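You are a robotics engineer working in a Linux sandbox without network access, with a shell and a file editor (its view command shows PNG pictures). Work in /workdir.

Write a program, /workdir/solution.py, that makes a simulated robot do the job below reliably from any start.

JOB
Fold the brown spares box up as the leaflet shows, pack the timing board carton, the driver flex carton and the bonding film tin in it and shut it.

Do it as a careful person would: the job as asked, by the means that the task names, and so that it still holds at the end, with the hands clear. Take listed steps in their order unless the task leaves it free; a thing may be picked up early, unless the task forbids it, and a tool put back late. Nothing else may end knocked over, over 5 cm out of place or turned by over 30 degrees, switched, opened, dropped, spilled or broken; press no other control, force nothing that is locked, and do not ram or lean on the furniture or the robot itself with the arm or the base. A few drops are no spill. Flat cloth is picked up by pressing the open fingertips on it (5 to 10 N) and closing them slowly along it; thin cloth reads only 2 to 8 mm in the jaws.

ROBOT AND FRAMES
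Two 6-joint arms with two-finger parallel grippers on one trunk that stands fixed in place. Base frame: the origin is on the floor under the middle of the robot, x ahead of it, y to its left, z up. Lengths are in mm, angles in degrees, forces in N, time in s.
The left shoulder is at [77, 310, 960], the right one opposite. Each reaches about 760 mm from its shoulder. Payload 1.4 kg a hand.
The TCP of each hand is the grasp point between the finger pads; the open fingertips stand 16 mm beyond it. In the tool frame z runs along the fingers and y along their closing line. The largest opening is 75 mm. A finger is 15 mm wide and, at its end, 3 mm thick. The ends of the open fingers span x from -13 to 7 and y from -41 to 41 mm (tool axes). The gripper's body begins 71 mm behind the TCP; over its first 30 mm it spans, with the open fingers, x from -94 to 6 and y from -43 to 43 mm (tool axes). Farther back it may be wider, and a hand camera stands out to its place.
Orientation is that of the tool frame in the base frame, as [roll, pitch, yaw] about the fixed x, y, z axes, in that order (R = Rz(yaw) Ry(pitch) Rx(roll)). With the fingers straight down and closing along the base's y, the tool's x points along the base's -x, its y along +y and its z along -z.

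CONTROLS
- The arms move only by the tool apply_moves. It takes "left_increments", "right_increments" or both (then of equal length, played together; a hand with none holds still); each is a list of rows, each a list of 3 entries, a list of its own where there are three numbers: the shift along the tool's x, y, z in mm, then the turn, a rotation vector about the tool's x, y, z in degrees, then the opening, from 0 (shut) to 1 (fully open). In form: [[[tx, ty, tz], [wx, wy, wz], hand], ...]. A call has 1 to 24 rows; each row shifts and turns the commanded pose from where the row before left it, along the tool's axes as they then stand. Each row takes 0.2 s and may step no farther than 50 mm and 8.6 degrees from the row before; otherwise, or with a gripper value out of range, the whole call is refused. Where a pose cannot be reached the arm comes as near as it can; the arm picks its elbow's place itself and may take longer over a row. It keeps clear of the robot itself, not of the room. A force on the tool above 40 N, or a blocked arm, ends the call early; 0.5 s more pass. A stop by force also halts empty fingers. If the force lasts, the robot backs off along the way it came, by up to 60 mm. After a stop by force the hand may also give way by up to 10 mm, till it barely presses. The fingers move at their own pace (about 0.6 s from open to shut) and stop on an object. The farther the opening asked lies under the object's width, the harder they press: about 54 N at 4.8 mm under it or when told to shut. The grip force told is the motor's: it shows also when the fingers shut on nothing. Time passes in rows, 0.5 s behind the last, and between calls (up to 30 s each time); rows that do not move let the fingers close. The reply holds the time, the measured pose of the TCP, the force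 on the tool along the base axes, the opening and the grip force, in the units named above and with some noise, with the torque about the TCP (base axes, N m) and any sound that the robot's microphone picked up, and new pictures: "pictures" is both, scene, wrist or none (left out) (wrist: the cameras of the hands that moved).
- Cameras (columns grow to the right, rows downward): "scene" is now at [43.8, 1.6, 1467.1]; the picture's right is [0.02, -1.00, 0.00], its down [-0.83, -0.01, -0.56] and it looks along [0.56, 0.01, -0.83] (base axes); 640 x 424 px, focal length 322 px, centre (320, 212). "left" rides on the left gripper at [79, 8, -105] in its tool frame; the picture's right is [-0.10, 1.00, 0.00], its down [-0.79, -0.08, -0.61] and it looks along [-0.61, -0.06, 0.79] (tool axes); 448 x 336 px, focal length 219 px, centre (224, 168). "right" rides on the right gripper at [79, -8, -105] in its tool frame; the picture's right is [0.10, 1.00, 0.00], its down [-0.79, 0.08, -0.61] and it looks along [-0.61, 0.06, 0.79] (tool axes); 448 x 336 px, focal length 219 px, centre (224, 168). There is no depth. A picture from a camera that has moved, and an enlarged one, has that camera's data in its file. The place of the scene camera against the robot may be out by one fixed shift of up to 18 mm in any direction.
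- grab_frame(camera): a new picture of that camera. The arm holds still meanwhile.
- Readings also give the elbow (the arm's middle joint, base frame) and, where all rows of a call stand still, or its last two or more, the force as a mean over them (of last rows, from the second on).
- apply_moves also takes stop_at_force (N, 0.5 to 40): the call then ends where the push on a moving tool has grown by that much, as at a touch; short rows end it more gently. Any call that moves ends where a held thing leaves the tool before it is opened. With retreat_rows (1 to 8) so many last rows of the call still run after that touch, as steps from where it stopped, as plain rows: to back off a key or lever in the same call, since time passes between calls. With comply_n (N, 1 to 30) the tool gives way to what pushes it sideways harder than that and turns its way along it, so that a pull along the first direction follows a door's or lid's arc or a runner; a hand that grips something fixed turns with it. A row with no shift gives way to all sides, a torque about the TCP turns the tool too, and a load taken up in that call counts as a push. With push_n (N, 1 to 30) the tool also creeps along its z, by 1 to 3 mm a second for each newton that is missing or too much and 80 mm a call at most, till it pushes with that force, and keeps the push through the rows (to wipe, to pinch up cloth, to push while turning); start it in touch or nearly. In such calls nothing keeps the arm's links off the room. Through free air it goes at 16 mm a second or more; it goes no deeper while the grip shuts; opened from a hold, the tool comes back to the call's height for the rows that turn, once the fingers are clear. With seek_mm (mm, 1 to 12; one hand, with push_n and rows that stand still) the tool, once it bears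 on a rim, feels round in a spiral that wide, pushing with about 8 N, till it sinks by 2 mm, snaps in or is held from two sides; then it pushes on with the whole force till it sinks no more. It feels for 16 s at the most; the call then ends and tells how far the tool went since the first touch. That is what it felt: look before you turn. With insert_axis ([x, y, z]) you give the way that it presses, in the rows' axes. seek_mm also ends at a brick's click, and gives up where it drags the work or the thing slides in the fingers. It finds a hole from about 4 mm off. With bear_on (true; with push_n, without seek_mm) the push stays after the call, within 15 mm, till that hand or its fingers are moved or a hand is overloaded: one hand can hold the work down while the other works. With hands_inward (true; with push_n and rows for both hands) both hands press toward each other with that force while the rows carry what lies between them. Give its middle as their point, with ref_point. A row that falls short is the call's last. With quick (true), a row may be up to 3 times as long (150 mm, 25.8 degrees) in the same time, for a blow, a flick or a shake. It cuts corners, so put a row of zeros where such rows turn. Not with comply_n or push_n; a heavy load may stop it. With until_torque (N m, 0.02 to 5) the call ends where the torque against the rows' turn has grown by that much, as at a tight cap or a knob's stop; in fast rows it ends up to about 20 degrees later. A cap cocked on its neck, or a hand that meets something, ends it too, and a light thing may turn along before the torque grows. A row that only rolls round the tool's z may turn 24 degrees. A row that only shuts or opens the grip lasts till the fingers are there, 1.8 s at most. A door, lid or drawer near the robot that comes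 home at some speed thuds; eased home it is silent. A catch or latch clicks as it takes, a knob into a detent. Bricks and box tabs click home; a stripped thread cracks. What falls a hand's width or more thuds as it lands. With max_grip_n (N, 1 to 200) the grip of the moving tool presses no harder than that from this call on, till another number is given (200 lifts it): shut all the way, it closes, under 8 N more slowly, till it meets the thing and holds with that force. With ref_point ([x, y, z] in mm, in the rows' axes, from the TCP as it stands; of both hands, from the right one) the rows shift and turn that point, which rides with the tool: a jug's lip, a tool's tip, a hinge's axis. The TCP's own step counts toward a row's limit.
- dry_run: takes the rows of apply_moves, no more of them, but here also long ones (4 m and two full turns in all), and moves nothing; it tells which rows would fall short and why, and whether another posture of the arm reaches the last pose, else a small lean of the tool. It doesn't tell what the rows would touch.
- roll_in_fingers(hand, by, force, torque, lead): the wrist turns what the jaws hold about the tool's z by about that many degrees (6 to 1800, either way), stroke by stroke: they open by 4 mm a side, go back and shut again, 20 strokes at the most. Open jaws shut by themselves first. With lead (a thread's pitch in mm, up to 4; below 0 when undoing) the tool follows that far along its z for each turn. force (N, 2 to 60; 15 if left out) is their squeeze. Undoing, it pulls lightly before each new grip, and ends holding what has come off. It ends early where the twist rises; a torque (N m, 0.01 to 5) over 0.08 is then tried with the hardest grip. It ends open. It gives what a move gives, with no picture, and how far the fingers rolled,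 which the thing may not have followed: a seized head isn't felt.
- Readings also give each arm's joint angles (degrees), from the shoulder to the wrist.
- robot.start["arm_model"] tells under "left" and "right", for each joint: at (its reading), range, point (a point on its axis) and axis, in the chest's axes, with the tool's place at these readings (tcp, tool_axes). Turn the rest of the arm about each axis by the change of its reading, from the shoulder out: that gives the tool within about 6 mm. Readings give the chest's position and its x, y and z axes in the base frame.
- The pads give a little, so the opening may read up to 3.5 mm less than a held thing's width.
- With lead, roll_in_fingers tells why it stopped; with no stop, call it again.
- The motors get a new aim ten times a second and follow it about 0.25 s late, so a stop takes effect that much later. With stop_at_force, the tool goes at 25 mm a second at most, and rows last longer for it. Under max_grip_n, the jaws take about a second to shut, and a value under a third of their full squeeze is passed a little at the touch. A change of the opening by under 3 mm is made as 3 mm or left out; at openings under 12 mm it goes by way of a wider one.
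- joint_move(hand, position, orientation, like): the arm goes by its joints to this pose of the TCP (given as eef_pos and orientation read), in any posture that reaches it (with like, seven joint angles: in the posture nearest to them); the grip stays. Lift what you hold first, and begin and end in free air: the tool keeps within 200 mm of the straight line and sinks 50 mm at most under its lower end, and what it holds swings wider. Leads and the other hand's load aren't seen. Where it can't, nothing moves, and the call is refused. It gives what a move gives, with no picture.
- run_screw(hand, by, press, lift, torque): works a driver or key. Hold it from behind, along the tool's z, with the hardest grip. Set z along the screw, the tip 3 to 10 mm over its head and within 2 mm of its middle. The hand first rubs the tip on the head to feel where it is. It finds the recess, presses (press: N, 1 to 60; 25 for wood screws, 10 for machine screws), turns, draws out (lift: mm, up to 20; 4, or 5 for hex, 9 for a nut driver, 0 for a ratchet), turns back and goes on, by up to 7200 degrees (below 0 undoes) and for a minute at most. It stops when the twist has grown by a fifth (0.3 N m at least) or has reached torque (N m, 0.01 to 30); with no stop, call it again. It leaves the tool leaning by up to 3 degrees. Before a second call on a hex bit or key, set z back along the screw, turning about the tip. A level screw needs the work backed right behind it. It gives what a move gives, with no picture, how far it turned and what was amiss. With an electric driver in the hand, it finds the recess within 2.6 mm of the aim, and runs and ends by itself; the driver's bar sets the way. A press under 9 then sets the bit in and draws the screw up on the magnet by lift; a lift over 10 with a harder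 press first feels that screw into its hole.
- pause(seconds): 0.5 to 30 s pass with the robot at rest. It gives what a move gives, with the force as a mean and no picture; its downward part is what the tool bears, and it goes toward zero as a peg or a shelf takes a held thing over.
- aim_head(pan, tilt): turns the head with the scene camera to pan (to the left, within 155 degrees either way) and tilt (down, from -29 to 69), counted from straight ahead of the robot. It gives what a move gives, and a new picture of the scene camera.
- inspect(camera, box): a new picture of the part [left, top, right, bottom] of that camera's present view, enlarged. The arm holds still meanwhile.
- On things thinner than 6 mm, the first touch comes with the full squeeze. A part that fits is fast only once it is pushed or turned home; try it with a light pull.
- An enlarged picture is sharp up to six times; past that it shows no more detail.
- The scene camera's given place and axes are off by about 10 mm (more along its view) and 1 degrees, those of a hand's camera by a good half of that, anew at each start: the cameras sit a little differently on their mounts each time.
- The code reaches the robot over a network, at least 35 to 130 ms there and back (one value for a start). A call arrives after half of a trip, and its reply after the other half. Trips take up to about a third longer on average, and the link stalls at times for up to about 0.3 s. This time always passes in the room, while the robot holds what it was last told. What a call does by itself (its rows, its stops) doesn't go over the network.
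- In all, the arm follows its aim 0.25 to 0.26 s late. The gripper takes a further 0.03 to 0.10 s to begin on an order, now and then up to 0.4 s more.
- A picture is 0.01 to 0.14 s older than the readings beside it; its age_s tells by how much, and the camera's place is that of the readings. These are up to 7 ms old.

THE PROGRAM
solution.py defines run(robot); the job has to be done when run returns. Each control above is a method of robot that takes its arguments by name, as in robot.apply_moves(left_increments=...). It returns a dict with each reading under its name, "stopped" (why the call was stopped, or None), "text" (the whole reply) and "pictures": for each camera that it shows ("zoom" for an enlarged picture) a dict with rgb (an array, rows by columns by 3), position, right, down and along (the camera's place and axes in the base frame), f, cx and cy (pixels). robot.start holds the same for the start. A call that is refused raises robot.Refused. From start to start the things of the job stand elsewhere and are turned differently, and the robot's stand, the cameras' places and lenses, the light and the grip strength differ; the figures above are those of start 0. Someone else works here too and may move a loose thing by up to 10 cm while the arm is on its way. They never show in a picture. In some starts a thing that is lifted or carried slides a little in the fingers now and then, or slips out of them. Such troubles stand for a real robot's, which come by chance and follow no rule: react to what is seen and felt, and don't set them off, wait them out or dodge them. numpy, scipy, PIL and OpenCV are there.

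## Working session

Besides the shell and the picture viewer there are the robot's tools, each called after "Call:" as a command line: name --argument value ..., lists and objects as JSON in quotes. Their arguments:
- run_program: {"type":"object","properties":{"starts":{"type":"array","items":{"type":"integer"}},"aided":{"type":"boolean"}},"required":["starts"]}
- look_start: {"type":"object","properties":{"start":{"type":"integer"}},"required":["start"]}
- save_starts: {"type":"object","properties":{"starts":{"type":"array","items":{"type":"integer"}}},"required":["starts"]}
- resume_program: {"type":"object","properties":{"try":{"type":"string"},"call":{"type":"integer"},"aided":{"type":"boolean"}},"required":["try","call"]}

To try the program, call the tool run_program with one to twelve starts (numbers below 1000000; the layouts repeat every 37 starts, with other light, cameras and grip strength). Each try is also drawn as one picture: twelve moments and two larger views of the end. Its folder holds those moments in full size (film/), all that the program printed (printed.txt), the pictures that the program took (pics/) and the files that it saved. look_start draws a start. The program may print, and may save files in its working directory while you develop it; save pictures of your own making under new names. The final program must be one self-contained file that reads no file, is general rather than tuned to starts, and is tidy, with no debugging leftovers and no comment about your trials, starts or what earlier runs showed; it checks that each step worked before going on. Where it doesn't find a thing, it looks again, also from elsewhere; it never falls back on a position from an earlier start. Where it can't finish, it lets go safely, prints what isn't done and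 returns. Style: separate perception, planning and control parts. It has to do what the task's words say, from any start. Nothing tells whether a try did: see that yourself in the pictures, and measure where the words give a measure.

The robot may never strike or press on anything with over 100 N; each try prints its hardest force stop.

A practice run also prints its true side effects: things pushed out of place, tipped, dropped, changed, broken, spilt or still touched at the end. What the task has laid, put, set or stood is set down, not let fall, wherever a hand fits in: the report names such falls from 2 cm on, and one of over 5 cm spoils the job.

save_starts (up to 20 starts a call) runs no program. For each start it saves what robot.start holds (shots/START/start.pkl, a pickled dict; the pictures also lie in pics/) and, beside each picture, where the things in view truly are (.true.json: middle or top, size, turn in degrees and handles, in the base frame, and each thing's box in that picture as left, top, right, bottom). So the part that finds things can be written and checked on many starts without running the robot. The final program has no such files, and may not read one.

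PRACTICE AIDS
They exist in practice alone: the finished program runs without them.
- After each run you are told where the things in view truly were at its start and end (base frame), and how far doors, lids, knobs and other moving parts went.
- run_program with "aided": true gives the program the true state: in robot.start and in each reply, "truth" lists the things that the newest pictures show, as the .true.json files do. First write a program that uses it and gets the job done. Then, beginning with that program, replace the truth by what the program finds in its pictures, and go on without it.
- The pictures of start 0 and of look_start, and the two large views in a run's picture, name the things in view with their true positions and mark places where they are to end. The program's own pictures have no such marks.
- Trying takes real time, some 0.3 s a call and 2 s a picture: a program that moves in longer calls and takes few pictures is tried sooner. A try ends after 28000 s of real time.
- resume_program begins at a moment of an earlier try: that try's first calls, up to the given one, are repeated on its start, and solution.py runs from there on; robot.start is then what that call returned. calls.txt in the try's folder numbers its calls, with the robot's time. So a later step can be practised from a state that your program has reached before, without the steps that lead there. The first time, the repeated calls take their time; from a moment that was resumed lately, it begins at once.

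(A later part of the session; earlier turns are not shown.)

Call:
run_program --starts '[0]' --aided true

```text
start 0: the program ran to its end; ended at 50 s after 63 calls; force stops 0; side effects: none; picture: runs/004_start0/film.png
truly, at the start (base frame, mm): brown spares box middle [442.0, 23.0, 741.0], turned -69.0 degrees; timing board carton middle [501.0, 230.0, 749.0], turned -88.0 degrees; brown spares box inside top [444.0, 23.0, 743.0], turned -69.0 degrees; driver flex carton middle [436.0, -268.0, 749.0], turned -103.0 degrees; bonding film tin middle [534.0, -252.0, 749.0], turned -90.0 degrees; brown spares box left side middle [403.0, 125.0, 741.0], turned to 0.0 degrees (shut 90.0, open 0.0); brown spares box left front ear middle [315.0, 91.0, 741.0], turned to -0.0 degrees (shut 90.0, open 0.0); brown spares box left back ear middle [488.0, 157.0, 741.0], turned to 0.0 degrees (shut 90.0, open 0.0)
truly, at the end (base frame, mm): brown spares box middle [442.0, 23.0, 741.0], turned -69.0 degrees; timing board carton middle [501.0, 230.0, 749.0], turned -88.0 degrees; brown spares box inside top [444.0, 23.0, 743.0], turned -69.0 degrees; driver flex carton middle [436.0, -268.0, 749.0], turned -103.0 degrees; bonding film tin middle [534.0, -252.0, 749.0], turned -90.0 degrees; brown spares box left side middle [403.0, 125.0, 741.0], turned to 0.0 degrees (shut 90.0, open 0.0); brown spares box left back ear middle [488.0, 157.0, 741.0], turned to 0.0 degrees (shut 90.0, open 0.0); brown spares box left front ear middle [315.0, 91.0, 741.0], turned to -0.0 degrees (shut 90.0, open 0.0); brown spares box left lid wing middle [576.0, 180.0, 741.0], turned to 0.0 degrees (shut 90.0, open 0.0); brown spares box back wall middle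 [528.0, 55.0, 741.0], turned to -0.0 degrees (shut 90.0, open 0.0); brown spares box front wall middle [357.0, -10.0, 741.0], turned to -0.0 degrees (shut 90.0, open 0.0); brown spares box wall top middle [333.0, -19.0, 741.0], turned to -0.0 degrees (shut 90.0, open 0.0); brown spares box lid middle [609.0, 86.0, 741.0], turned to -0.0 degrees (shut 90.0, open 0.0); brown spares box inner wall middle [309.0, -29.0, 741.0], turned to -0.0 degrees (shut 90.0, open 0.0); brown spares box lid flap middle [685.0, 116.0, 741.0], turned to 0.0 degrees (shut 90.0, open 0.0)
truly, parts that move: brown spares box left side turns from 90 (shut) to 0 (open) degrees: 0 at the start, 0 to 0 on the way, 0 at the end; brown spares box left front ear turns from 90 (shut) to 0 (open) degrees: -0 at the start, -0 to -0 on the way, -0 at the end; brown spares box left back ear turns from 90 (shut) to 0 (open) degrees: 0 at the start, 0 to 0 on the way, 0 at the end; brown spares box left lid wing turns from 90 (shut) to 0 (open) degrees: 0 at the start, 0 to 0 on the way, 0 at the end; brown spares box back wall turns from 90 (shut) to 0 (open) degrees: -0 at the start, -0 to -0 on the way, -0 at the end; brown spares box lid turns from 90 (shut) to 0 (open) degrees: -0 at the start, -0 to -0 on the way, -0 at the end; brown spares box front wall turns from 90 (shut) to 0 (open) degrees: -0 at the start, -0 to -0 on the way, -0 at the end; brown spares box wall top turns from 90 (shut) to 0 (open) degrees: -0 at the start, -0 to -0 on the way, -0 at the end
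.8 -3.3] [ 0.5  0.6 -0.4] F [1.0, 0.1, 0.6] [-0.2, 30.2, 0.0, 96.5, 53.8, 90.5, -0.5] 35.0 None 0.6
cmd [400, 300, 852] err [-1.2  2.7 -2.4] [ 0.5  0.5 -0.4] F [1.6, 0.2, 0.5] [-0.2, 30.3, 0.0, 96.5, 53.8, 90.5, -0.5] 35.7 None 0.62
cmd [400, 300, 851] err [-1.2  2.7 -1.4] [ 0.5  0.5 -0.4] F [1.7, -0.7, 1.1] [-0.2, 30.2, 0.0, 96.5, 53.8, 90.5, -0.5] 36.5 None 0.45
cmd [400, 300, 850] err [-0.8  2.6 -0.5] [ 0.5  0.4 -0.4] F [1.3, 0.0, 1.5] [-0.2, 30.2, 0.0, 96.5, 53.7, 90.5, -0.5] 37.3 None 0.41
cmd [350, 350, 800] err [-0.9  0.4 -2.7] [0.4 1.  0.2] F [1.3, -0.2, 0.4] [-8.3, 27.8, 0.0, 114.3, 38.8, 90.6, -8.2] 38.5 None 0.75
cmd [350, 350, 790] err [2.3 1.  3.7] [ 0.6 -0.2  0.2] F [0.6, -0.3, 0.2] [-8.3, 27.9, 0.0, 115.0, 36.8, 90.6, -8.2] 39.2 None 0.91
cmd [350, 350, 785] err [2.5 1.  5.6] [ 0.7 -0.5  0.2] F [0.2, -0.9, 1.2] [-8.4, 28.1, 0.0, 115.5, 35.8, 90.6, -8.2] 40.0 None 0.52
cmd [350, 350, 780] err [1.9 0.8 4.8] [ 0.6 -0.3  0.2] F [-0.2, -1.1, 0.0] [-8.4, 29.0, 0.0, 115.8, 34.8, 90.6, -8.2] 40.8 None 0.6
cmd [350, 350, 775] err [2.3 0.9 4.4] [ 0.6 -0.4  0.2] F [-0.5, -0.5, 0.9] [-8.4, 29.8, 0.0, 116.1, 33.7, 90.6, -8.2] 41.6 None 0.65
cmd [350, 350, 770] err [2.3 1.3 4.7] [ 0.6 -0.4  0.2] F [0.8, 0.0, 1.6] [-8.4, 30.5, 0.0, 116.4, 32.7, 90.6, -8.2] 42.3 None 0.47
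cmd [350, 350, 765] err [2.8 1.1 4.7] [ 0.6 -0.4  0.2] F [0.1, 0.3, -0.2] [-8.4, 31.4, 0.0, 116.4, 31.8, 90.6, -8.2] 43.1 None 0.66
cmd [350, 350, 760] err [2.5 1.2 5.6] [ 0.6 -0.4  0.2] F [-0.7, -0.3, 1.3] [-8.4, 32.0, 0.0, 116.6, 30.9, 90.6, -8.2] 43.9 None 0.59
cmd [350, 350, 755] err [3.3 1.3 5.4] [ 0.6 -0.4  0.2] F [-0.8, -0.1, 0.3] [-8.4, 32.9, 0.0, 116.7, 29.9, 90.6, -8.2] 44.7 None 0.67
cmd [350, 350, 750] err [3.6 1.4 5.6] [ 0.6 -0.4  0.2] F [0.5, 0.4, 0.4] [-8.4, 33.7, 0.0, 116.8, 29.1, 90.6, -8.2] 45.4 None 0.64
cmd [350, 350, 745] err [ 3.7  1.5 10.3] [ 0.6 -0.4  0.2] F [-1.0, -0.6, 5.6] [-8.4, 33.7, 0.0, 116.8, 29.0, 90.6, -8.2] 46.2 None 0.69
cmd [350, 350, 740] err [ 3.6  1.5 15.2] [ 0.6 -0.4  0.2] F [-0.7, -0.4, 9.7] [-8.4, 33.7, 0.0, 116.8, 29.0, 90.6, -8.2] 47.0 None 0.52
cmd [350, 350, 735] err [ 3.5  1.6 20. ] [ 0.6 -0.4  0.2] F [-1.0, -1.2, 14.9] [-8.4, 33.8, 0.0, 116.8, 28.9, 90.6, -8.2] 47.8 None 0.63
cmd [350, 350, 730] err [ 3.5  1.6 24.8] [ 0.6 -0.4  0.2] F [-1.8, -0.6, 17.6] [-8.4, 33.8, 0.0, 116.8, 28.9, 90.6, -8.2] 48.5 None 0.69
cmd [350, 350, 800] err [-4.2  0.2 -6.1] [0.4 0.9 0.2] F [0.9, -0.4, -1.1] [-8.4, 27.6, 0.0, 115.7, 37.5, 90.5, -8.2] 49.7 None 1.02
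```

```bash
cd /workdir && head -90 runs/004_start0/printed.txt; python3 -c "import mujoco; print(mujoco.__version__)"
```

```text
/workdir/runs/004_start0 True
dict_keys(['stopped', 'text', 'every row is in reach', 'truth', 'pictures']) every row is in reach
dict_keys(['stopped', 'text', 'left hand would fall short', 'truth', 'pictures']) left hand would fall short: row 2, 3 (row 2: joint 4 at its end (1 is at the shoulder); short by 118.0 mm and 0.0 degrees; no clear posture reaches the last pose from here)
cmd [400, 300, 850] err [-5.3  3.1  2.4] [ 0.5  0.5 -0.4] F [-0.9, -0.1, 0.8] [-0.2, 29.1, 0.0, 97.6, 53.7, 90.5, -0.6] 2.3 None 1.63
clock: 2.3
left_eef_pos: [394.7, 303.1, 852.4]
left_orientation: [179.5, -0.5, 179.6]
left_contact_force: [-0.9, -0.1, 0.8]
left_moment: [-0.01, -0.03, -0.04]
left_grip_width: 75.0
left_grip_force: 0.1
left_joint angles: [-0.2, 29.1, 0.0, 97.6, 53.7, 90.5, -0.6]
left_elbow: [208.0, 300.1, 1191.2]
right_eef_pos: [251.0, -478.7, 982.2]
right_orientation: [-179.8, -0.1, 179.8]
right_contact_force: [0.1, 0.1, 0.4]
right_moment: [0.02, 0.0, 0.02]
right_grip_width: 75.0
right_grip_force: 0.0
right_joint angles: [-37.1, 5.0, 0.0, 98.9, 76.1, 90.2, -37.0]
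right_elbow: [93.9, -326.1, 1223.1]
left joints allow a turn about the tool's z of: [120.0, -120.0]
chest position: [0.0, -0.2, 960.0]
chest axes: [[1.0, 0.0, 0.0], [0.0, 1.0, 0.0], [0.0, 0.0, 1.0]]
head pan, tilt: [1.0, 55.8]
cmd [400, 300, 850] err [-5.2  3.   2.4] [ 0.5  0.5 -0.4] F [-1.8, 0.0, 0.5] [-0.2, 29.1, 0.0, 97.6, 53.7, 90.5, -0.6] 3.1 None 0.44
cmd [400, 300, 850] err [-5.1  3.   2.4] [ 0.5  0.5 -0.4] F [-2.2, 0.7, 0.0] [-0.2, 29.1, 0.0, 97.6, 53.7, 90.5, -0.6] 3.9 None 0.55
cmd [400, 300, 850] err [-5.1  3.   2.4] [ 0.5  0.4 -0.4] F [-0.6, 1.4, -1.3] [-0.2, 29.1, 0.0, 97.6, 53.7, 90.5, -0.6] 4.6 None 0.45
cmd [401, 300, 850] err [-4.3  3.2  2.2] [ 0.5  0.3 -0.4] F [-1.5, 0.1, -0.3] [-0.2, 29.4, 0.0, 97.2, 53.7, 90.5, -0.6] 5.4 None 0.64
cmd [402, 300, 850] err [-4.5  3.2  2.3] [ 0.5  0.2 -0.4] F [-1.2, 1.1, -0.2] [-0.2, 29.5, 0.0, 97.0, 53.7, 90.5, -0.6] 6.2 None 0.79
cmd [403, 300, 850] err [-3.2  3.2  2.2] [ 0.5  0.1 -0.4] F [-2.6, 0.2, -0.3] [-0.2, 29.8, 0.0, 96.5, 53.8, 90.5, -0.6] 7.0 None 0.67
cmd [404, 300, 850] err [-2.8  3.   2.2] [ 0.5 -0.1 -0.4] F [-1.6, 1.3, 0.2] [-0.2, 29.9, 0.0, 96.2, 53.8, 90.5, -0.6] 7.7 None 0.5
cmd [405, 300, 850] err [-3.3  3.   2.3] [ 0.5 -0.1 -0.4] F [-2.1, -0.5, -0.3] [-0.2, 30.0, 0.0, 96.1, 53.8, 90.5, -0.6] 8.5 None 0.63
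cmd [406, 300, 850] err [-2.2  3.   2.5] [ 0.5 -0.3 -0.4] F [-1.9, 0.2, 0.3] [-0.2, 30.3, 0.0, 95.6, 53.8, 90.5, -0.6] 9.3 None 0.5
cmd [407, 300, 850] err [-1.4  2.9  2.1] [ 0.5 -0.4 -0.4] F [-1.5, 0.3, 0.0] [-0.2, 30.5, 0.0, 95.3, 53.8, 90.5, -0.6] 10.1 None 0.47
cmd [406, 300, 850] err [-0.3  2.9  2.1] [ 0.5 -0.4 -0.4] F [-0.4, 0.3, 0.2] [-0.2, 30.5, 0.0, 95.3, 53.8, 90.5, -0.6] 10.8 None 0.61
cmd [405, 300, 850] err [0.7 2.8 2.1] [ 0.5 -0.4 -0.4] F [-0.4, -0.3, -0.1] [-0.1, 30.5, 0.0, 95.3, 53.8, 90.5, -0.6] 11.6 None 0.72
cmd [404, 300, 850] err [1.6 2.8 2.1] [ 0.5 -0.4 -0.4] F [0.5, 1.0, 0.3] [-0.1, 30.5, 0.0, 95.3, 53.7, 90.5, -0.6] 12.4 None 0.55
cmd [403, 300, 850] err [1.3 2.8 1.5] [ 0.5 -0.2 -0.4] F [0.8, 0.1, 0.0] [-0.1, 30.5, 0.0, 95.5, 53.7, 90.5, -0.6] 13.2 None 0.61
cmd [402, 300, 850] err [2.2 2.7 1.4] [ 0.5 -0.2 -0.4] F [0.9, -0.2, -0.3] [-0.1, 30.5, 0.0, 95.5, 53.7, 90.5, -0.6] 13.9 None 0.41
cmd [401, 300, 850] err [1.2 2.7 0.4] [ 0.5  0.1 -0.4] F [0.9, 0.7, 0.1] [-0.1, 30.5, 0.0, 95.9, 53.7, 90.5, -0.6] 14.7 None 0.52
cmd [400, 300, 850] err [ 0.2  2.5 -0.9] [ 0.5  0.5 -0.4] F [1.2, 0.0, 1.7] [-0.1, 30.4, 0.0, 96.3, 53.7, 90.5, -0.6] 15.5 None 0.45
cmd [400, 301, 850] err [-0.2  2.2 -1. ] [ 0.5  0.5 -0.4] F [0.6, 1.3, 0.2] [-0.2, 30.4, 0.0, 96.4, 53.7, 90.5, -0.6] 16.3 None 0.41
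cmd [400, 302, 850] err [-0.2  1.6 -1. ] [ 0.5  0.5 -0.3] F [0.5, -0.7, -0.7] [-0.3, 30.5, 0.0, 96.3, 53.7, 90.5, -0.6] 17.0 None 0.72
cmd [400, 303, 850] err [-0.1  0.7 -1. ] [ 0.5  0.5 -0.3] F [1.0, 0.7, -0.1] [-0.3, 30.4, 0.0, 96.4, 53.7, 90.5, -0.6] 17.8 None 0.49
cmd [400, 304, 850] err [-0.1  0.2 -1. ] [ 0.5  0.5 -0.2] F [0.9, 0.3, -0.5] [-0.4, 30.4, 0.0, 96.4, 53.7, 90.5, -0.6] 18.7 None 0.46
cmd [400, 305, 850] err [-0.2  0.3 -1. ] [ 0.5  0.5 -0.1] F [1.5, -0.8, 0.0] [-0.5, 30.4, 0.0, 96.4, 53.7, 90.5, -0.6] 19.4 None 0.44
cmd [400, 306, 850] err [-0.4 -0.2 -1.1] [ 0.5  0.5 -0. ] F [0.8, -0.3, -0.5] [-0.6, 30.4, 0.0, 96.4, 53.7, 90.5, -0.7] 20.2 None 0.43
cmd [400, 307, 850] err [-0.4 -0.8 -1.1] [ 0.5  0.5 -0. ] F [1.0, 1.1, 0.1] [-0.7, 30.4, 0.0, 96.4, 53.7, 90.5, -0.7] 21.0 None 0.6
cmd [400, 306, 850] err [-0.9  0.1 -1.3] [ 0.5  0.6 -0. ] F [0.6, 0.0, -0.6] [-0.7, 30.4, 0.0, 96.5, 53.6, 90.5, -0.7] 21.8 None 0.52
cmd [400, 305, 850] err [-0.9  0.8 -1.3] [ 0.5  0.6 -0. ] F [1.2, 0.2, -0.1] [-0.6, 30.4, 0.0, 96.5, 53.7, 90.5, -0.7] 22.5 None 0.81
cmd [400, 304, 850] err [-1.   1.2 -1.4] [ 0.5  0.6 -0.1] F [1.2, 0.2, 0.5] [-0.5, 30.4, 0.0, 96.5, 53.7, 90.5, -0.6] 23.3 None 0.62
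cmd [400, 303, 850] err [-1.1  1.8 -1.4] [ 0.5  0.6 -0.2] F [0.5, -0.9, 0.5] [-0.5, 30.4, 0.0, 96.5, 53.7, 90.5, -0.6] 24.1 None 0.63
cmd [400, 302, 850] err [-1.   2.6 -1.2] [ 0.5  0.6 -0.2] F [0.3, 1.1, -0.3] [-0.4, 30.4, 0.0, 96.5, 53.7, 90.5, -0.6] 24.9 None 0.55
cmd [400, 301, 850] err [-0.9  3.5 -1.3] [ 0.5  0.6 -0.2] F [0.6, 0.9, -0.8] [-0.4, 30.4, 0.0, 96.5, 53.6, 90.5, -0.6] 25.7 None 0.48
cmd [400, 300, 850] err [-0.8  3.2 -1.4] [ 0.5  0.6 -0.3] F [1.0, 0.6, 0.1] [-0.2, 30.4, 0.0, 96.5, 53.6, 90.5, -0.6] 26.4 None 0.41
cmd [400, 300, 851] err [-0.8  3.2 -2.4] [ 0.5  0.6 -0.3] F [1.4, 0.4, 0.4] [-0.2, 30.4, 0.0, 96.5, 53.6, 90.5, -0.6] 27.2 None 0.61
cmd [400, 300, 852] err [-0.8  3.2 -3.3] [ 0.5  0.6 -0.3] F [0.7, 0.5, 0.1] [-0.2, 30.4, 0.0, 96.5, 53.6, 90.5, -0.6] 28.0 None 0.67
cmd [400, 300, 853] err [-0.9  3.1 -4.3] [ 0.5  0.6 -0.3] F [0.8, -0.2, -1.0] [-0.2, 30.4, 0.0, 96.5, 53.7, 90.5, -0.6] 28.8 None 0.49
cmd [400, 300, 854] err [-0.9  3.1 -5.2] [ 0.5  0.6 -0.4] F [0.3, 1.6, -0.2] [-0.2, 30.4, 0.0, 96.5, 53.7, 90.5, -0.6] 29.5 None 0.46
cmd [400, 300, 855] err [-1.   3.1 -6. ] [ 0.5  0.6 -0.4] F [0.3, -0.1, -0.2] [-0.2, 30.4, 0.0, 96.5, 53.7, 90.5, -0.6] 30.3 None 0.61
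cmd [400, 300, 856] err [-1.2  2.9 -6.8] [ 0.5  0.6 -0.4] F [1.3, 1.2, -0.2] [-0.2, 30.3, 0.0, 96.5, 53.8, 90.5, -0.6] 31.1 None 0.54
cmd [400, 300, 857] err [-1.5  2.9 -7.3] [ 0.5  0.7 -0.4] F [-2.2, 0.5, -0.9] [-0.2, 30.3, 0.0, 96.5, 53.9, 90.5, -0.6] 31.9 None 0.48
cmd [400, 300, 856] err [-1.4  2.9 -6.2] [ 0.5  0.6 -0.4] F [0.1, 0.0, 0.3] [-0.2, 30.3, 0.0, 96.5, 53.9, 90.5, -0.6] 32.6 None 0.51
cmd [400, 300, 855] err [-1.3  2.8 -5.2] [ 0.5  0.5 -0.4] F [1.1, -0.1, 0.1] [-0.2, 30.2, 0.0, 96.5, 53.8, 90.5, -0.5] 33.4 None 0.69
cmd [400, 300, 854] err [-1.3  2.8 -4.3] [ 0.5  0.6 -0.4] F [0.3, -0.4, 0.0] [-0.2, 30.2, 0.0, 96.5, 53.8, 90.5, -0.5] 34.2 None 0.61
cmd [400, 300, 853] err [-1.2  2.8 -3.3] [ 0.5  0.6 -0.4] F [1.0, 0.1, 0.6] [-0.2, 30.2, 0.0, 96.5, 53.8, 90.5, -0.5] 35.0 None 0.6
cmd [400, 300, 852] err [-1.2  2.7 -2.4] [ 0.5  0.5 -0.4] F [1.6, 0.2, 0.5] [-0.2, 30.3, 0.0, 96.5, 53.8, 90.5, -0.5] 35.7 None 0.62
cmd [400, 300, 851] err [-1.2  2.7 -1.4] [ 0.5  0.5 -0.4] F [1.7, -0.7, 1.1] [-0.2, 30.2, 0.0, 96.5, 53.8, 90.5, -0.5] 36.5 None 0.45
cmd [400, 300, 850] err [-0.8  2.6 -0.5] [ 0.5  0.4 -0.4] F [1.3, 0.0, 1.5] [-0.2, 30.2, 0.0, 96.5, 53.7, 90.5, -0.5] 37.3 None 0.41
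cmd [350, 350, 800] err [-0.9  0.4 -2.7] [0.4 1.  0.2] F [1.3, -0.2, 0.4] [-8.3, 27.8, 0.0, 114.3, 38.8, 90.6, -8.2] 38.5 None 0.75
cmd [350, 350, 790] err [2.3 1.  3.7] [ 0.6 -0.2  0.2] F [0.6, -0.3, 0.2] [-8.3, 27.9, 0.0, 115.0, 36.8, 90.6, -8.2] 39.2 None 0.91
cmd [350, 350, 785] err [2.5 1.  5.6] [ 0.7 -0.5  0.2] F [0.2, -0.9, 1.2] [-8.4, 28.1, 0.0, 115.5, 35.8, 90.6, -8.2] 40.0 None 0.52
cmd [350, 350, 780] err [1.9 0.8 4.8] [ 0.6 -0.3  0.2] F [-0.2, -1.1, 0.0] [-8.4, 29.0, 0.0, 115.8, 34.8, 90.6, -8.2] 40.8 None 0.6
cmd [350, 350, 775] err [2.3 0.9 4.4] [ 0.6 -0.4  0.2] F [-0.5, -0.5, 0.9] [-8.4, 29.8, 0.0, 116.1, 33.7, 90.6, -8.2] 41.6 None 0.65
cmd [350, 350, 770] err [2.3 1.3 4.7] [ 0.6 -0.4  0.2] F [0.8, 0.0, 1.6] [-8.4, 30.5, 0.0, 116.4, 32.7, 90.6, -8.2] 42.3 None 0.47
cmd [350, 350, 765] err [2.8 1.1 4.7] [ 0.6 -0.4  0.2] F [0.1, 0.3, -0.2] [-8.4, 31.4, 0.0, 116.4, 31.8, 90.6, -8.2] 43.1 None 0.66
cmd [350, 350, 760] err [2.5 1.2 5.6] [ 0.6 -0.4  0.2] F [-0.7, -0.3, 1.3] [-8.4, 32.0, 0.0, 116.6, 30.9, 90.6, -8.2] 43.9 None 0.59
cmd [350, 350, 755] err [3.3 1.3 5.4] [ 0.6 -0.4  0.2] F [-0.8, -0.1, 0.3] [-8.4, 32.9, 0.0, 116.7, 29.9, 90.6, -8.2] 44.7 None 0.67
cmd [350, 350, 750] err [3.6 1.4 5.6] [ 0.6 -0.4  0.2] F [0.5, 0.4, 0.4] [-8.4, 33.7, 0.0, 116.8, 29.1, 90.6, -8.2] 45.4 None 0.64
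cmd [350, 350, 745] err [ 3.7  1.5 10.3] [ 0.6 -0.4  0.2] F [-1.0, -0.6, 5.6] [-8.4, 33.7, 0.0, 116.8, 29.0, 90.6, -8.2] 46.2 None 0.69
cmd [350, 350, 740] err [ 3.6  1.5 15.2] [ 0.6 -0.4  0.2] F [-0.7, -0.4, 9.7] [-8.4, 33.7, 0.0, 116.8, 29.0, 90.6, -8.2] 47.0 None 0.52
cmd [350, 350, 735] err [ 3.5  1.6 20. ] [ 0.6 -0.4  0.2] F [-1.0, -1.2, 14.9] [-8.4, 33.8, 0.0, 116.8, 28.9, 90.6, -8.2] 47.8 None 0.63
cmd [350, 350, 730] err [ 3.5  1.6 24.8] [ 0.6 -0.4  0.2] F [-1.8, -0.6, 17.6] [-8.4, 33.8, 0.0, 116.8, 28.9, 90.6, -8.2] 48.5 None 0.69
cmd [350, 350, 800] err [-4.2  0.2 -6.1] [0.4 0.9 0.2] F [0.9, -0.4, -1.1] [-8.4, 27.6, 0.0, 115.7, 37.5, 90.5, -8.2] 49.7 None 1.02
3.10.0
```

```bash
mkdir -p /workdir/dev && cd /workdir && cat > dev/kin.py <<'EOF'
import numpy as np
from scipy.spatial.transform import Rotation as Rot

def rot(axis, deg):
    a=np.asarray(axis,float)
    return Rot.from_rotvec(a/np.linalg.norm(a)*np.radians(deg)).as_matrix()
def rotvec(R):
    return np.degrees(Rot.from_matrix(R).as_rotvec())
def frame(R=np.eye(3), p=(0,0,0)):
    T=np.eye(4); T[:3,:3]=R; T[:3,3]=p
    return T
def inv(T):
    return frame(T[:3,:3].T, -T[:3,:3].T@T[:3,3])
def apply(T,p):
    return np.asarray(p,float)@T[:3,:3].T+T[:3,3]
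def read_pose(r,h):
    return frame(Rot.from_euler('xyz',r[h+'_orientation'],degrees=True).as_matrix(), r[h+'_eef_pos'])
JJ=[0,1,3,4,5,6]
def read_q(r,h):
    return np.array(r[h+'_joint angles'])[JJ]
def _rod(a,t):
    c,s=np.cos(t),np.sin(t); x,y,z=a; k=1-c
    return np.array([[c+x*x*k,x*y*k-z*s,x*z*k+y*s],[y*x*k+z*s,c+y*y*k,y*z*k-x*s],[z*x*k-y*s,z*y*k+x*s,c+z*z*k]])
class Chain:
    def __init__(s,start,h):
        m=start['arm_model'][h]
        o=np.array([0,0,round(start['chest position'][2])],float)
        s.q0=np.array(m['at'])[JJ]; s.lim=np.array(m['range'])[JJ]
        s.pt=np.array(m['point'])[JJ]+o
        a=np.array(m['axis'])[JJ]; s.ax=a/np.linalg.norm(a,axis=1)[:,None]
        s.T0=frame(Rot.from_matrix(np.array(m['tool_axes']).T).as_matrix(), np.array(m['tcp'])+o)
    def links(s,q):
        R=np.eye(3);p=np.zeros(3);P=[];A=[]
        for a,c,d in zip(s.ax,s.pt,np.radians(q-s.q0)):
            P.append(R@c+p);A.append(R@a)
            Rj=_rod(a,d); p=p+R@(c-Rj@c); R=R@Rj
        return frame(R,p)@s.T0,np.array(P),np.array(A)
    def fk(s,q): return s.links(q)[0]
    def jac(s,q):
        T,P,A=s.links(q)
        return T,np.vstack([np.cross(A,T[:3,3]-P).T*np.pi/180,A.T])
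    def ik(s,T,q,clip=True):
        q=np.array(q,float); W=np.array([1,1,1,3,3,3.])
        for i in range(60):
            Tq,J=s.jac(q)
            e=np.r_[T[:3,3]-Tq[:3,3],rotvec(T[:3,:3]@Tq[:3,:3].T)]*W
            if np.abs(e).max()<0.01: break
            J=J*W[:,None]
            dq=np.linalg.solve(J.T@J+0.01*np.eye(6),J.T@e)
            q=q+dq*min(1,20/np.abs(dq).max())
            if clip: q=np.clip(q,s.lim[:,0],s.lim[:,1])
        return q,np.abs(e).max()
def tool(z,x):
    z=np.array(z,float);z/=np.linalg.norm(z);x=np.array(x,float);x-=z*(x@z);x/=np.linalg.norm(x)
    return np.c_[x,np.cross(z,x),z]
def between(A,B,t):
    return frame(A[:3,:3]@Rot.from_rotvec(np.radians(rotvec(A[:3,:3].T@B[:3,:3]))*t).as_matrix(),A[:3,3]*(1-t)+B[:3,3]*t)
def step(A,B,g):
    D=inv(A)@B
    return [D[:3,3].tolist(),rotvec(D[:3,:3]).tolist(),float(g)]
def euler(T):
    return Rot.from_matrix(T[:3,:3]).as_euler('xyz',degrees=True).tolist()
EOF
cat > dev/e1.py <<'EOF'
import numpy as np, pickle
from kin import *
def run(robot):
    s=robot.start; C={h:Chain(s,h) for h in('left','right')}
    log=[]
    def jm(h,T,like=None):
        try:
            r=robot.joint_move(hand=h,position=T[:3,3].tolist(),orientation=euler(T))
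        except robot.Refused as e:
            print('refused',e); return None
        log.append((h,T,{k:v for k,v in r.items() if k!='pictures'})); return r
    def zoom(h,r,pt,half):
        c=r['pictures']['scene']; d=apply(read_pose(r,h),pt)-c['position']
        u=c['cx']+c['f']*(d@c['right'])/(d@c['along']); v=c['cy']+c['f']*(d@c['down'])/(d@c['along'])
        z=robot.inspect(camera='scene',box=[int(max(0,u-half*1.5)),int(max(0,v-half)),int(min(640,u+half*1.5)),int(min(424,v+half))])
        pics.append((read_pose(z,h),z[h+'_grip_width'],z['pictures']['zoom']))
    pics=[]
    c=s['pictures']['scene']; cp=c['position']
    p=np.array([380,20,1150.]); v=(p-cp)/np.linalg.norm(p-cp)
    z=np.array([0,-1,0.]); z-=v*(z@v); 
    for x in (-v, np.cross(z,v), v):
        T=frame(tool(z,x),p)
        r=jm('left',T)
        if r is None: continue
        for g in (0.6,0):
            r=robot.apply_moves(left_increments=[[[0,0,0],[0,0,0],g]]*3,pictures='scene')
            zoom('left',r,[-10,0,-80],110); zoom('left',r,[0,0,-10],35)
    pickle.dump(pics,open('pics.pkl','wb'))
    # friction identification
    rng=np.random.default_rng(0)
    for h,sg in (('left',1),):
        T0=frame(tool([0,-.3*sg,-1],[-1,0,0]),[400,150*sg,880]); r=jm(h,T0); Tc=T0
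        for i in range(40):
            a=1 if i%2==0 else .25
            T=(T0 if i%2==0 else Tc)@frame(rot(rng.normal(size=3),rng.uniform(0,25)*a),rng.uniform(-40,40,3)*a)
            n=5
            rows=[step(between(Tc,T,k/n),between(Tc,T,(k+1)/n),0) for k in range(n)]
            try: r=robot.apply_moves(**{h+'_increments':rows})
            except robot.Refused as e: continue
            Tc=T
            if r['stopped']: print(r['stopped'])
            log.append((h,T,{k:v for k,v in r.items() if k!='pictures'}))
    pickle.dump((s,log),open('log.pkl','wb'))
EOF
cat > use.sh <<'EOF'
#!/bin/bash
cat > /workdir/solution.py <<EOT
import sys
sys.path.insert(0,'/workdir/dev'); sys.dont_write_bytecode=True
from $1 import run
EOT
EOF
chmod +x use.sh; ./use.sh e1
```

```text
(no output)
```

Call:
run_program --starts '[0]' --aided true

```text
start 0: the program crashed; ended at 3 s after 5 calls; force stops 0; side effects: none; picture: runs/005_start0/film.png
truly, at the start (base frame, mm): brown spares box middle [442.0, 23.0, 741.0], turned -69.0 degrees; timing board carton middle [501.0, 230.0, 749.0], turned -88.0 degrees; brown spares box inside top [444.0, 23.0, 743.0], turned -69.0 degrees; driver flex carton middle [436.0, -268.0, 749.0], turned -103.0 degrees; bonding film tin middle [534.0, -252.0, 749.0], turned -90.0 degrees; brown spares box left side middle [403.0, 125.0, 741.0], turned to 0.0 degrees (shut 90.0, open 0.0); brown spares box left front ear middle [315.0, 91.0, 741.0], turned to -0.0 degrees (shut 90.0, open 0.0); brown spares box left back ear middle [488.0, 157.0, 741.0], turned to 0.0 degrees (shut 90.0, open 0.0)
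truly, at the end (base frame, mm): brown spares box middle [442.0, 23.0, 741.0], turned -69.0 degrees; timing board carton middle [501.0, 230.0, 749.0], turned -88.0 degrees; brown spares box inside top [444.0, 23.0, 743.0], turned -69.0 degrees; driver flex carton middle [436.0, -268.0, 749.0], turned -103.0 degrees; bonding film tin middle [534.0, -252.0, 749.0], turned -90.0 degrees; brown spares box front wall middle [357.0, -10.0, 741.0], turned to -0.0 degrees (shut 90.0, open 0.0); brown spares box wall top middle [333.0, -19.0, 741.0], turned to -0.0 degrees (shut 90.0, open 0.0); brown spares box inner wall middle [309.0, -29.0, 741.0], turned to -0.0 degrees (shut 90.0, open 0.0); brown spares box left front ear middle [315.0, 91.0, 741.0], turned to -0.0 degrees (shut 90.0, open 0.0); brown spares box left side middle [403.0, 125.0, 741.0], turned to 0.0 degrees (shut 90.0, open 0.0); brown spares box right front ear middle [393.0, -113.0, 741.0], turned to -0.0 degrees (shut 90.0, open 0.0); brown spares box right side middle [481.0, -79.0, 741.0], turned to 0.0 degrees (shut 90.0, open 0.0); brown spares box back wall middle [528.0, 55.0, 741.0], turned to -0.0 degrees (shut 90.0, open 0.0)
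truly, parts that move: brown spares box left side turns from 90 (shut) to 0 (open) degrees: 0 at the start, 0 to 0 on the way, 0 at the end; brown spares box left front ear turns from 90 (shut) to 0 (open) degrees: -0 at the start, -0 to -0 on the way, -0 at the end; brown spares box left back ear turns from 90 (shut) to 0 (open) degrees: 0 at the start, 0 to 0 on the way, 0 at the end; brown spares box front wall turns from 90 (shut) to 0 (open) degrees: -0 at the start, -0 to -0 on the way, -0 at the end; brown spares box wall top turns from 90 (shut) to 0 (open) degrees: -0 at the start, -0 to -0 on the way, -0 at the end; brown spares box inner wall turns from 90 (shut) to 0 (open) degrees: -0 at the start, -0 to -0 on the way, -0 at the end; brown spares box right front ear turns from 90 (shut) to 0 (open) degrees: -0 at the start, -0 to -0 on the way, -0 at the end; brown spares box right side turns from 90 (shut) to 0 (open) degrees: 0 at the start, 0 to 0 on the way, 0 at the end
refused it found no way there; nothing moved
refused it found no way there; nothing moved
Traceback (most recent call last):
  File "/workdir/dev/e1.py", line 27, in run
    zoom('left',r,[-10,0,-80],110); zoom('left',r,[0,0,-10],35)
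    ~~~~^^^^^^^^^^^^^^^^^^^^^^^^^^
  File "/workdir/dev/e1.py", line 16, in zoom
    pics.append((read_pose(z,h),z[h+'_grip_width'],z['pictures']['zoom']))
                 ~~~~~~~~~^^^^^
  File "/workdir/dev/kin.py", line 17, in read_pose
    return frame(Rot.from_euler('xyz',r[h+'_orientation'],degrees=True).as_matrix(), r[h+'_eef_pos'])
                                      ~^^^^^^^^^^^^^^^^^^
KeyError: 'left_orientation'
```

```bash
cd /workdir && cat > dev/t1.py <<'EOF'
import pickle,numpy as np
from kin import *
np.set_printoptions(precision=1,suppress=True,linewidth=200)
s=pickle.load(open('../shots/0/start.pkl','rb'))
C=Chain(s,'left'); cp=s['pictures']['scene']['position']
for p in ([380,20,1150.],[450,0,1100],[450,-50,1200],[500,-50,1150]):
  p=np.array(p,float);v=(p-cp)/np.linalg.norm(p-cp)
  z=np.array([0.5,-1,0.]); z-=v*(z@v);
  for x in (-v, np.cross(z,v), -np.cross(z,v), v):
    print(p,C.ik(frame(tool(z,x),p),[0,0,90,0,90,0]))
for h in ('left','right'):
  C=Chain(s,h); T,P,A=C.links(np.array([0,0,90,0,90,0.])); print(T,P,A)
EOF
cd dev; python3 t1.py
```

```text
[ 380.   20. 1150.] (array([ 20.7,  12.1, 131.3, -73.4,  37. , 118. ]), np.float64(92.92790568108654))
[ 380.   20. 1150.] (array([  28.6,    0.2,  143.3,  -70.7,   44.6, -118. ]), np.float64(14.436552204952203))
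[ 380.   20. 1150.] (array([ 19.5,   1.4, 126.7, -58.8,  35.9,  61.5]), np.float64(0.00013762359877754197))
[ 380.   20. 1150.] (array([ 26.7, -10.3, 136.6, -54.1,  42.8, -32.3]), np.float64(0.0005258508636063597))
[ 450.    0. 1100.] (array([ 19.7,  35.5, 112.9, -83. ,  34.7, 118. ]), np.float64(103.06986495196547))
[ 450.    0. 1100.] (array([  25.6,   25.7,  129. ,  -86.3,   40.2, -118. ]), np.float64(4.225807812386449))
[ 450.    0. 1100.] (array([ 18.5,  24.1, 113.7, -73.2,  33.7,  65.2]), np.float64(0.0015963647254593643))
[ 450.    0. 1100.] (array([ 23.8,  14.1, 127.4, -73.9,  38.6, -28.5]), np.float64(0.00018795871469778338))
[ 450.  -50. 1200.] (array([ 24.8,  34. ,  90.9, -66.7,  33. , 118. ]), np.float64(98.08140281372613))
[ 450.  -50. 1200.] (array([  29.8,   22.8,  109.7,  -70.8,   37.4, -118. ]), np.float64(11.579032193783354))
[ 450.  -50. 1200.] (array([ 24. ,  25.1,  90.7, -58.3,  32.3,  63.2]), np.float64(0.00039471071853521824))
[ 450.  -50. 1200.] (array([ 28.6,  14.1, 107.1, -60.4,  36.3, -31. ]), np.float64(5.3210003124394895e-05))
[ 500.  -50. 1150.] (array([ 22.6,  47.6,  79.9, -69.8,  32.1, 118. ]), np.float64(104.47822282848772))
[ 500.  -50. 1150.] (array([  27. ,   36. ,  101.8,  -76.8,   36. , -118. ]), np.float64(4.163567259052719))
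[ 500.  -50. 1150.] (array([ 21.7,  37.5,  83.1, -63.8,  31.4,  65.5]), np.float64(0.0007571619747750447))
[ 500.  -50. 1150.] (array([ 25.7,  26.6, 101.8, -68.4,  34.8, -28.4]), np.float64(0.00015914333713790485))
[[   0.    -0.     1.   565.3]
 [  -0.     1.     0.   300.1]
 [  -1.    -0.     0.  1240.1]
 [   0.     0.     0.     1. ]] [[  60.   300.   919.1]
 [  80.   300.   960. ]
 [  80.   300.  1224. ]
 [ 325.   300.  1284. ]
 [ 399.   300.  1323.5]
 [ 434.3  300.  1284. ]] [[ 0.  0. -1.]
 [-0.  1.  0.]
 [-0.  1. -0.]
 [-0.  1.  0.]
 [ 0.  0.  1.]
 [-1. -0. -0.]]
[[   0.    -0.     1.   565.3]
 [  -0.     1.     0.  -300.1]
 [  -1.    -0.     0.  1239.9]
 [   0.     0.     0.     1. ]] [[  60.  -300.   919.1]
 [  80.1 -300.   960. ]
 [  80.  -299.9 1224. ]
 [ 325.  -300.  1284. ]
 [ 399.  -300.  1323.4]
 [ 434.3 -300.  1283.9]] [[ 0.  0.  1.]
 [-0.  1.  0.]
 [-0.  1.  0.]
 [-0.  1.  0.]
 [-0. -0. -1.]
 [ 1.  0. -0.]]
```

```bash
cd /workdir && python3 - <<'EOF'
s=open('dev/e1.py').read()
s=s.replace("pics.append((read_pose(z,h),z[h+'_grip_width']","pics.append((read_pose(r,h),r[h+'_grip_width']")
s=s.replace("z=np.array([0,-1,0.])","z=np.array([0.5,-1,0.])").replace("for x in (-v, np.cross(z,v), v):","for x in (v, -np.cross(z,v)):")
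s=s.replace("zoom('left',r,[-10,0,-80],110)","zoom('left',r,[-10,0,-110],120)")
open('dev/e1.py','w').write(s)
EOF
```

```text
(no output)
```

Call:
run_program --starts '[0]'

```text
start 0: the program ran to its end; ended at 72 s after 55 calls; force stops 0; side effects: none; picture: runs/006_start0/film.png
truly, at the start (base frame, mm): brown spares box middle [442.0, 23.0, 741.0], turned -69.0 degrees; timing board carton middle [501.0, 230.0, 749.0], turned -88.0 degrees; brown spares box inside top [444.0, 23.0, 743.0], turned -69.0 degrees; driver flex carton middle [436.0, -268.0, 749.0], turned -103.0 degrees; bonding film tin middle [534.0, -252.0, 749.0], turned -90.0 degrees; brown spares box left side middle [403.0, 125.0, 741.0], turned to 0.0 degrees (shut 90.0, open 0.0); brown spares box left front ear middle [315.0, 91.0, 741.0], turned to -0.0 degrees (shut 90.0, open 0.0); brown spares box left back ear middle [488.0, 157.0, 741.0], turned to 0.0 degrees (shut 90.0, open 0.0)
truly, at the end (base frame, mm): brown spares box middle [442.0, 23.0, 741.0], turned -69.0 degrees; timing board carton middle [501.0, 230.0, 749.0], turned -88.0 degrees; brown spares box inside top [444.0, 23.0, 743.0], turned -69.0 degrees; driver flex carton middle [436.0, -268.0, 749.0], turned -103.0 degrees; bonding film tin middle [534.0, -252.0, 749.0], turned -90.0 degrees; brown spares box left side middle [403.0, 125.0, 741.0], turned to 0.0 degrees (shut 90.0, open 0.0); brown spares box left front ear middle [315.0, 91.0, 741.0], turned to -0.0 degrees (shut 90.0, open 0.0); brown spares box left back ear middle [488.0, 157.0, 741.0], turned to 0.0 degrees (shut 90.0, open 0.0); brown spares box front wall middle [357.0, -10.0, 741.0], turned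 to -0.0 degrees (shut 90.0, open 0.0); brown spares box wall top middle [333.0, -19.0, 741.0], turned to -0.0 degrees (shut 90.0, open 0.0); brown spares box inner wall middle [309.0, -29.0, 741.0], turned to -0.0 degrees (shut 90.0, open 0.0); brown spares box back wall middle [528.0, 55.0, 741.0], turned to -0.0 degrees (shut 90.0, open 0.0); brown spares box left lid wing middle [576.0, 180.0, 741.0], turned to 0.0 degrees (shut 90.0, open 0.0); brown spares box right side middle [481.0, -79.0, 741.0], turned to 0.0 degrees (shut 90.0, open 0.0); brown spares box right front ear middle [393.0, -113.0, 741.0], turned to -0.0 degrees (shut 90.0, open 0.0); brown spares box lid middle [609.0, 86.0, 741.0], turned to -0.0 degrees (shut 90.0, open 0.0)
truly, parts that move: brown spares box left side turns from 90 (shut) to 0 (open) degrees: 0 at the start, 0 to 0 on the way, 0 at the end; brown spares box left front ear turns from 90 (shut) to 0 (open) degrees: -0 at the start, -0 to -0 on the way, -0 at the end; brown spares box left back ear turns from 90 (shut) to 0 (open) degrees: 0 at the start, 0 to 0 on the way, 0 at the end; brown spares box front wall turns from 90 (shut) to 0 (open) degrees: -0 at the start, -0 to -0 on the way, -0 at the end; brown spares box wall top turns from 90 (shut) to 0 (open) degrees: -0 at the start, -0 to -0 on the way, -0 at the end; brown spares box inner wall turns from 90 (shut) to 0 (open) degrees: -0 at the start, -0 to -0 on the way, -0 at the end; brown spares box right front ear turns from 90 (shut) to 0 (open) degrees: -0 at the start, -0 to -0 on the way, -0 at the end; brown spares box right side turns from 90 (shut) to 0 (open) degrees: 0 at the start, 0 to 0 on the way, 0 at the end
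```

```bash
cd /workdir && cat > dev/t2.py <<'EOF'
import pickle,numpy as np,cv2
from kin import *
np.set_printoptions(precision=2,suppress=True,linewidth=200)
P=pickle.load(open('../runs/006_start0/pics.pkl','rb'))
ims=[]
for k,(T,w,c) in enumerate(P):
    im=(255*(c['rgb']/255.)**0.55).astype('uint8')[...,::-1].copy()
    def pr(p):
        d=apply(T,p)-c['position']; return (int(c['cx']+c['f']*(d@c['right'])/(d@c['along'])),int(c['cy']+c['f']*(d@c['down'])/(d@c['along'])))
    for z in range(-240,21,10 if k%2 else 20):
        for a in range(-100,101,10 if k%2 else 20):
            p=[0,a,z] if k<4 else [a,0,z]
            cv2.circle(im,pr(p),3 if a==0 and z==0 else 1,(0,0,255) if a==0 or z==0 else (0,255,255),-1)
    ims.append(im)
cv2.imwrite('../tmp/a.png',np.vstack([np.hstack(ims[i:i+2]) for i in (0,2,6)]))
s,log=pickle.load(open('../runs/006_start0/log.pkl','rb'))
C=Chain(s,'left');qp=None
for h,T,r in log[:24]:
    q=read_q(r,h); qc,e=C.ik(T,q); D=inv(read_pose(r,h))@C.fk(q)
    if qp is not None: print((q-qc), (qc-qp).round(0), np.abs(D[:3,3]).max().round(1))
    qp=qc
EOF
cd dev; python3 t2.py
```

```text
[ 0.23 -0.32  0.63  0.49  0.39 -0.31] [ -7.  12. -10.  -5.  -7.  94.] 0.3
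[ 0.29 -0.89  0.78 -0.48 -0.28  0.47] [ -5.  28. -35. 113.  38. -46.] 0.4
[ 0.07  1.   -0.53  0.76  0.01  0.46] [-3. -5. 12. -6. -0. -4.] 0.3
[ 0.29  0.94 -0.38  0.5   0.75 -0.34] [-3. -1.  0. -1. -3.  1.] 0.1
[-0.27 -0.93  0.91 -0.85 -0.55 -0.53] [ 10.   4. -19.  14.  16.  11.] 0.3
[ 0.25  1.06 -0.73  0.93  0.58  0.51] [-2. -2.  6. -6. -3. -3.] 0.5
[ 0.12 -0.8   0.51 -0.42  0.49  0.39] [ -4.  13. -10.   7.  -7.  -0.] 0.2
[ 0.13  0.92 -0.22  0.33  0.46 -0.44] [-1. -5.  7. -8. -1.  1.] 0.2
[ 0.16 -0.69  0.37 -0.49  0.7   0.4 ] [ -6.  11. -18.  23. -22. -25.] 0.2
[ 0.24 -0.83  0.84 -0.76  0.5  -0.31] [-1.  4. -7.  5. -4.  1.] 0.3
[-0.39  0.85 -0.19  0.42 -0.72 -0.18] [ 12. -18.  19. -18.  23.  20.] 0.3
[-0.44  0.83 -0.11 -0.8  -0.77 -0.49] [ 1. -1.  0.  2.  1.  1.] 0.5
[-0.28 -0.85  0.61 -0.55  0.5   0.48] [  1.  15. -10.   7.  -3. -24.] 0.4
[-0.37  0.99 -0.33  0.36 -0.58  0.42] [ 2. -2.  4. -4.  3. -0.] 0.1
[-0.09  1.22 -0.95  0.92  0.71  0.32] [-0. -2.  6. -4. -4. -4.] 0.3
[ 0.17  1.03 -0.87  0.74 -0.53 -0.53] [-10. -19.  21. -14.   3.  26.] 0.2
[ 0.12  1.06 -0.51 -0.46 -0.58 -0.19] [-1. -2.  0.  2.  0. -0.] 0.5
[-0.51 -0.7   0.49 -0.46 -0.8  -0.85] [ 18.  13. -13.   5.  12.  12.] 0.3
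[-0.14 -0.54  0.28 -0.17  0.8   0.39] [-0.  2. -4.  3. -4. -5.] 0.7
[ 0.1   1.01 -0.45  0.58  0.67 -0.46] [-14. -11.  17. -18.  -4.   4.] 0.4
[-0.47  0.79 -0.27  0.14  0.62  0.51] [ 1. -1.  1. -0. -1. -3.] 0.3
[-0.39 -0.72  0.45 -0.27 -0.63  0.14] [ 13.  11. -16.  16.   5.  -1.] 0.2
[-0.1  -0.05  0.23  0.42 -0.7   0.22] [-0. -1. -0. -1.  1. -0.] 0.5
```

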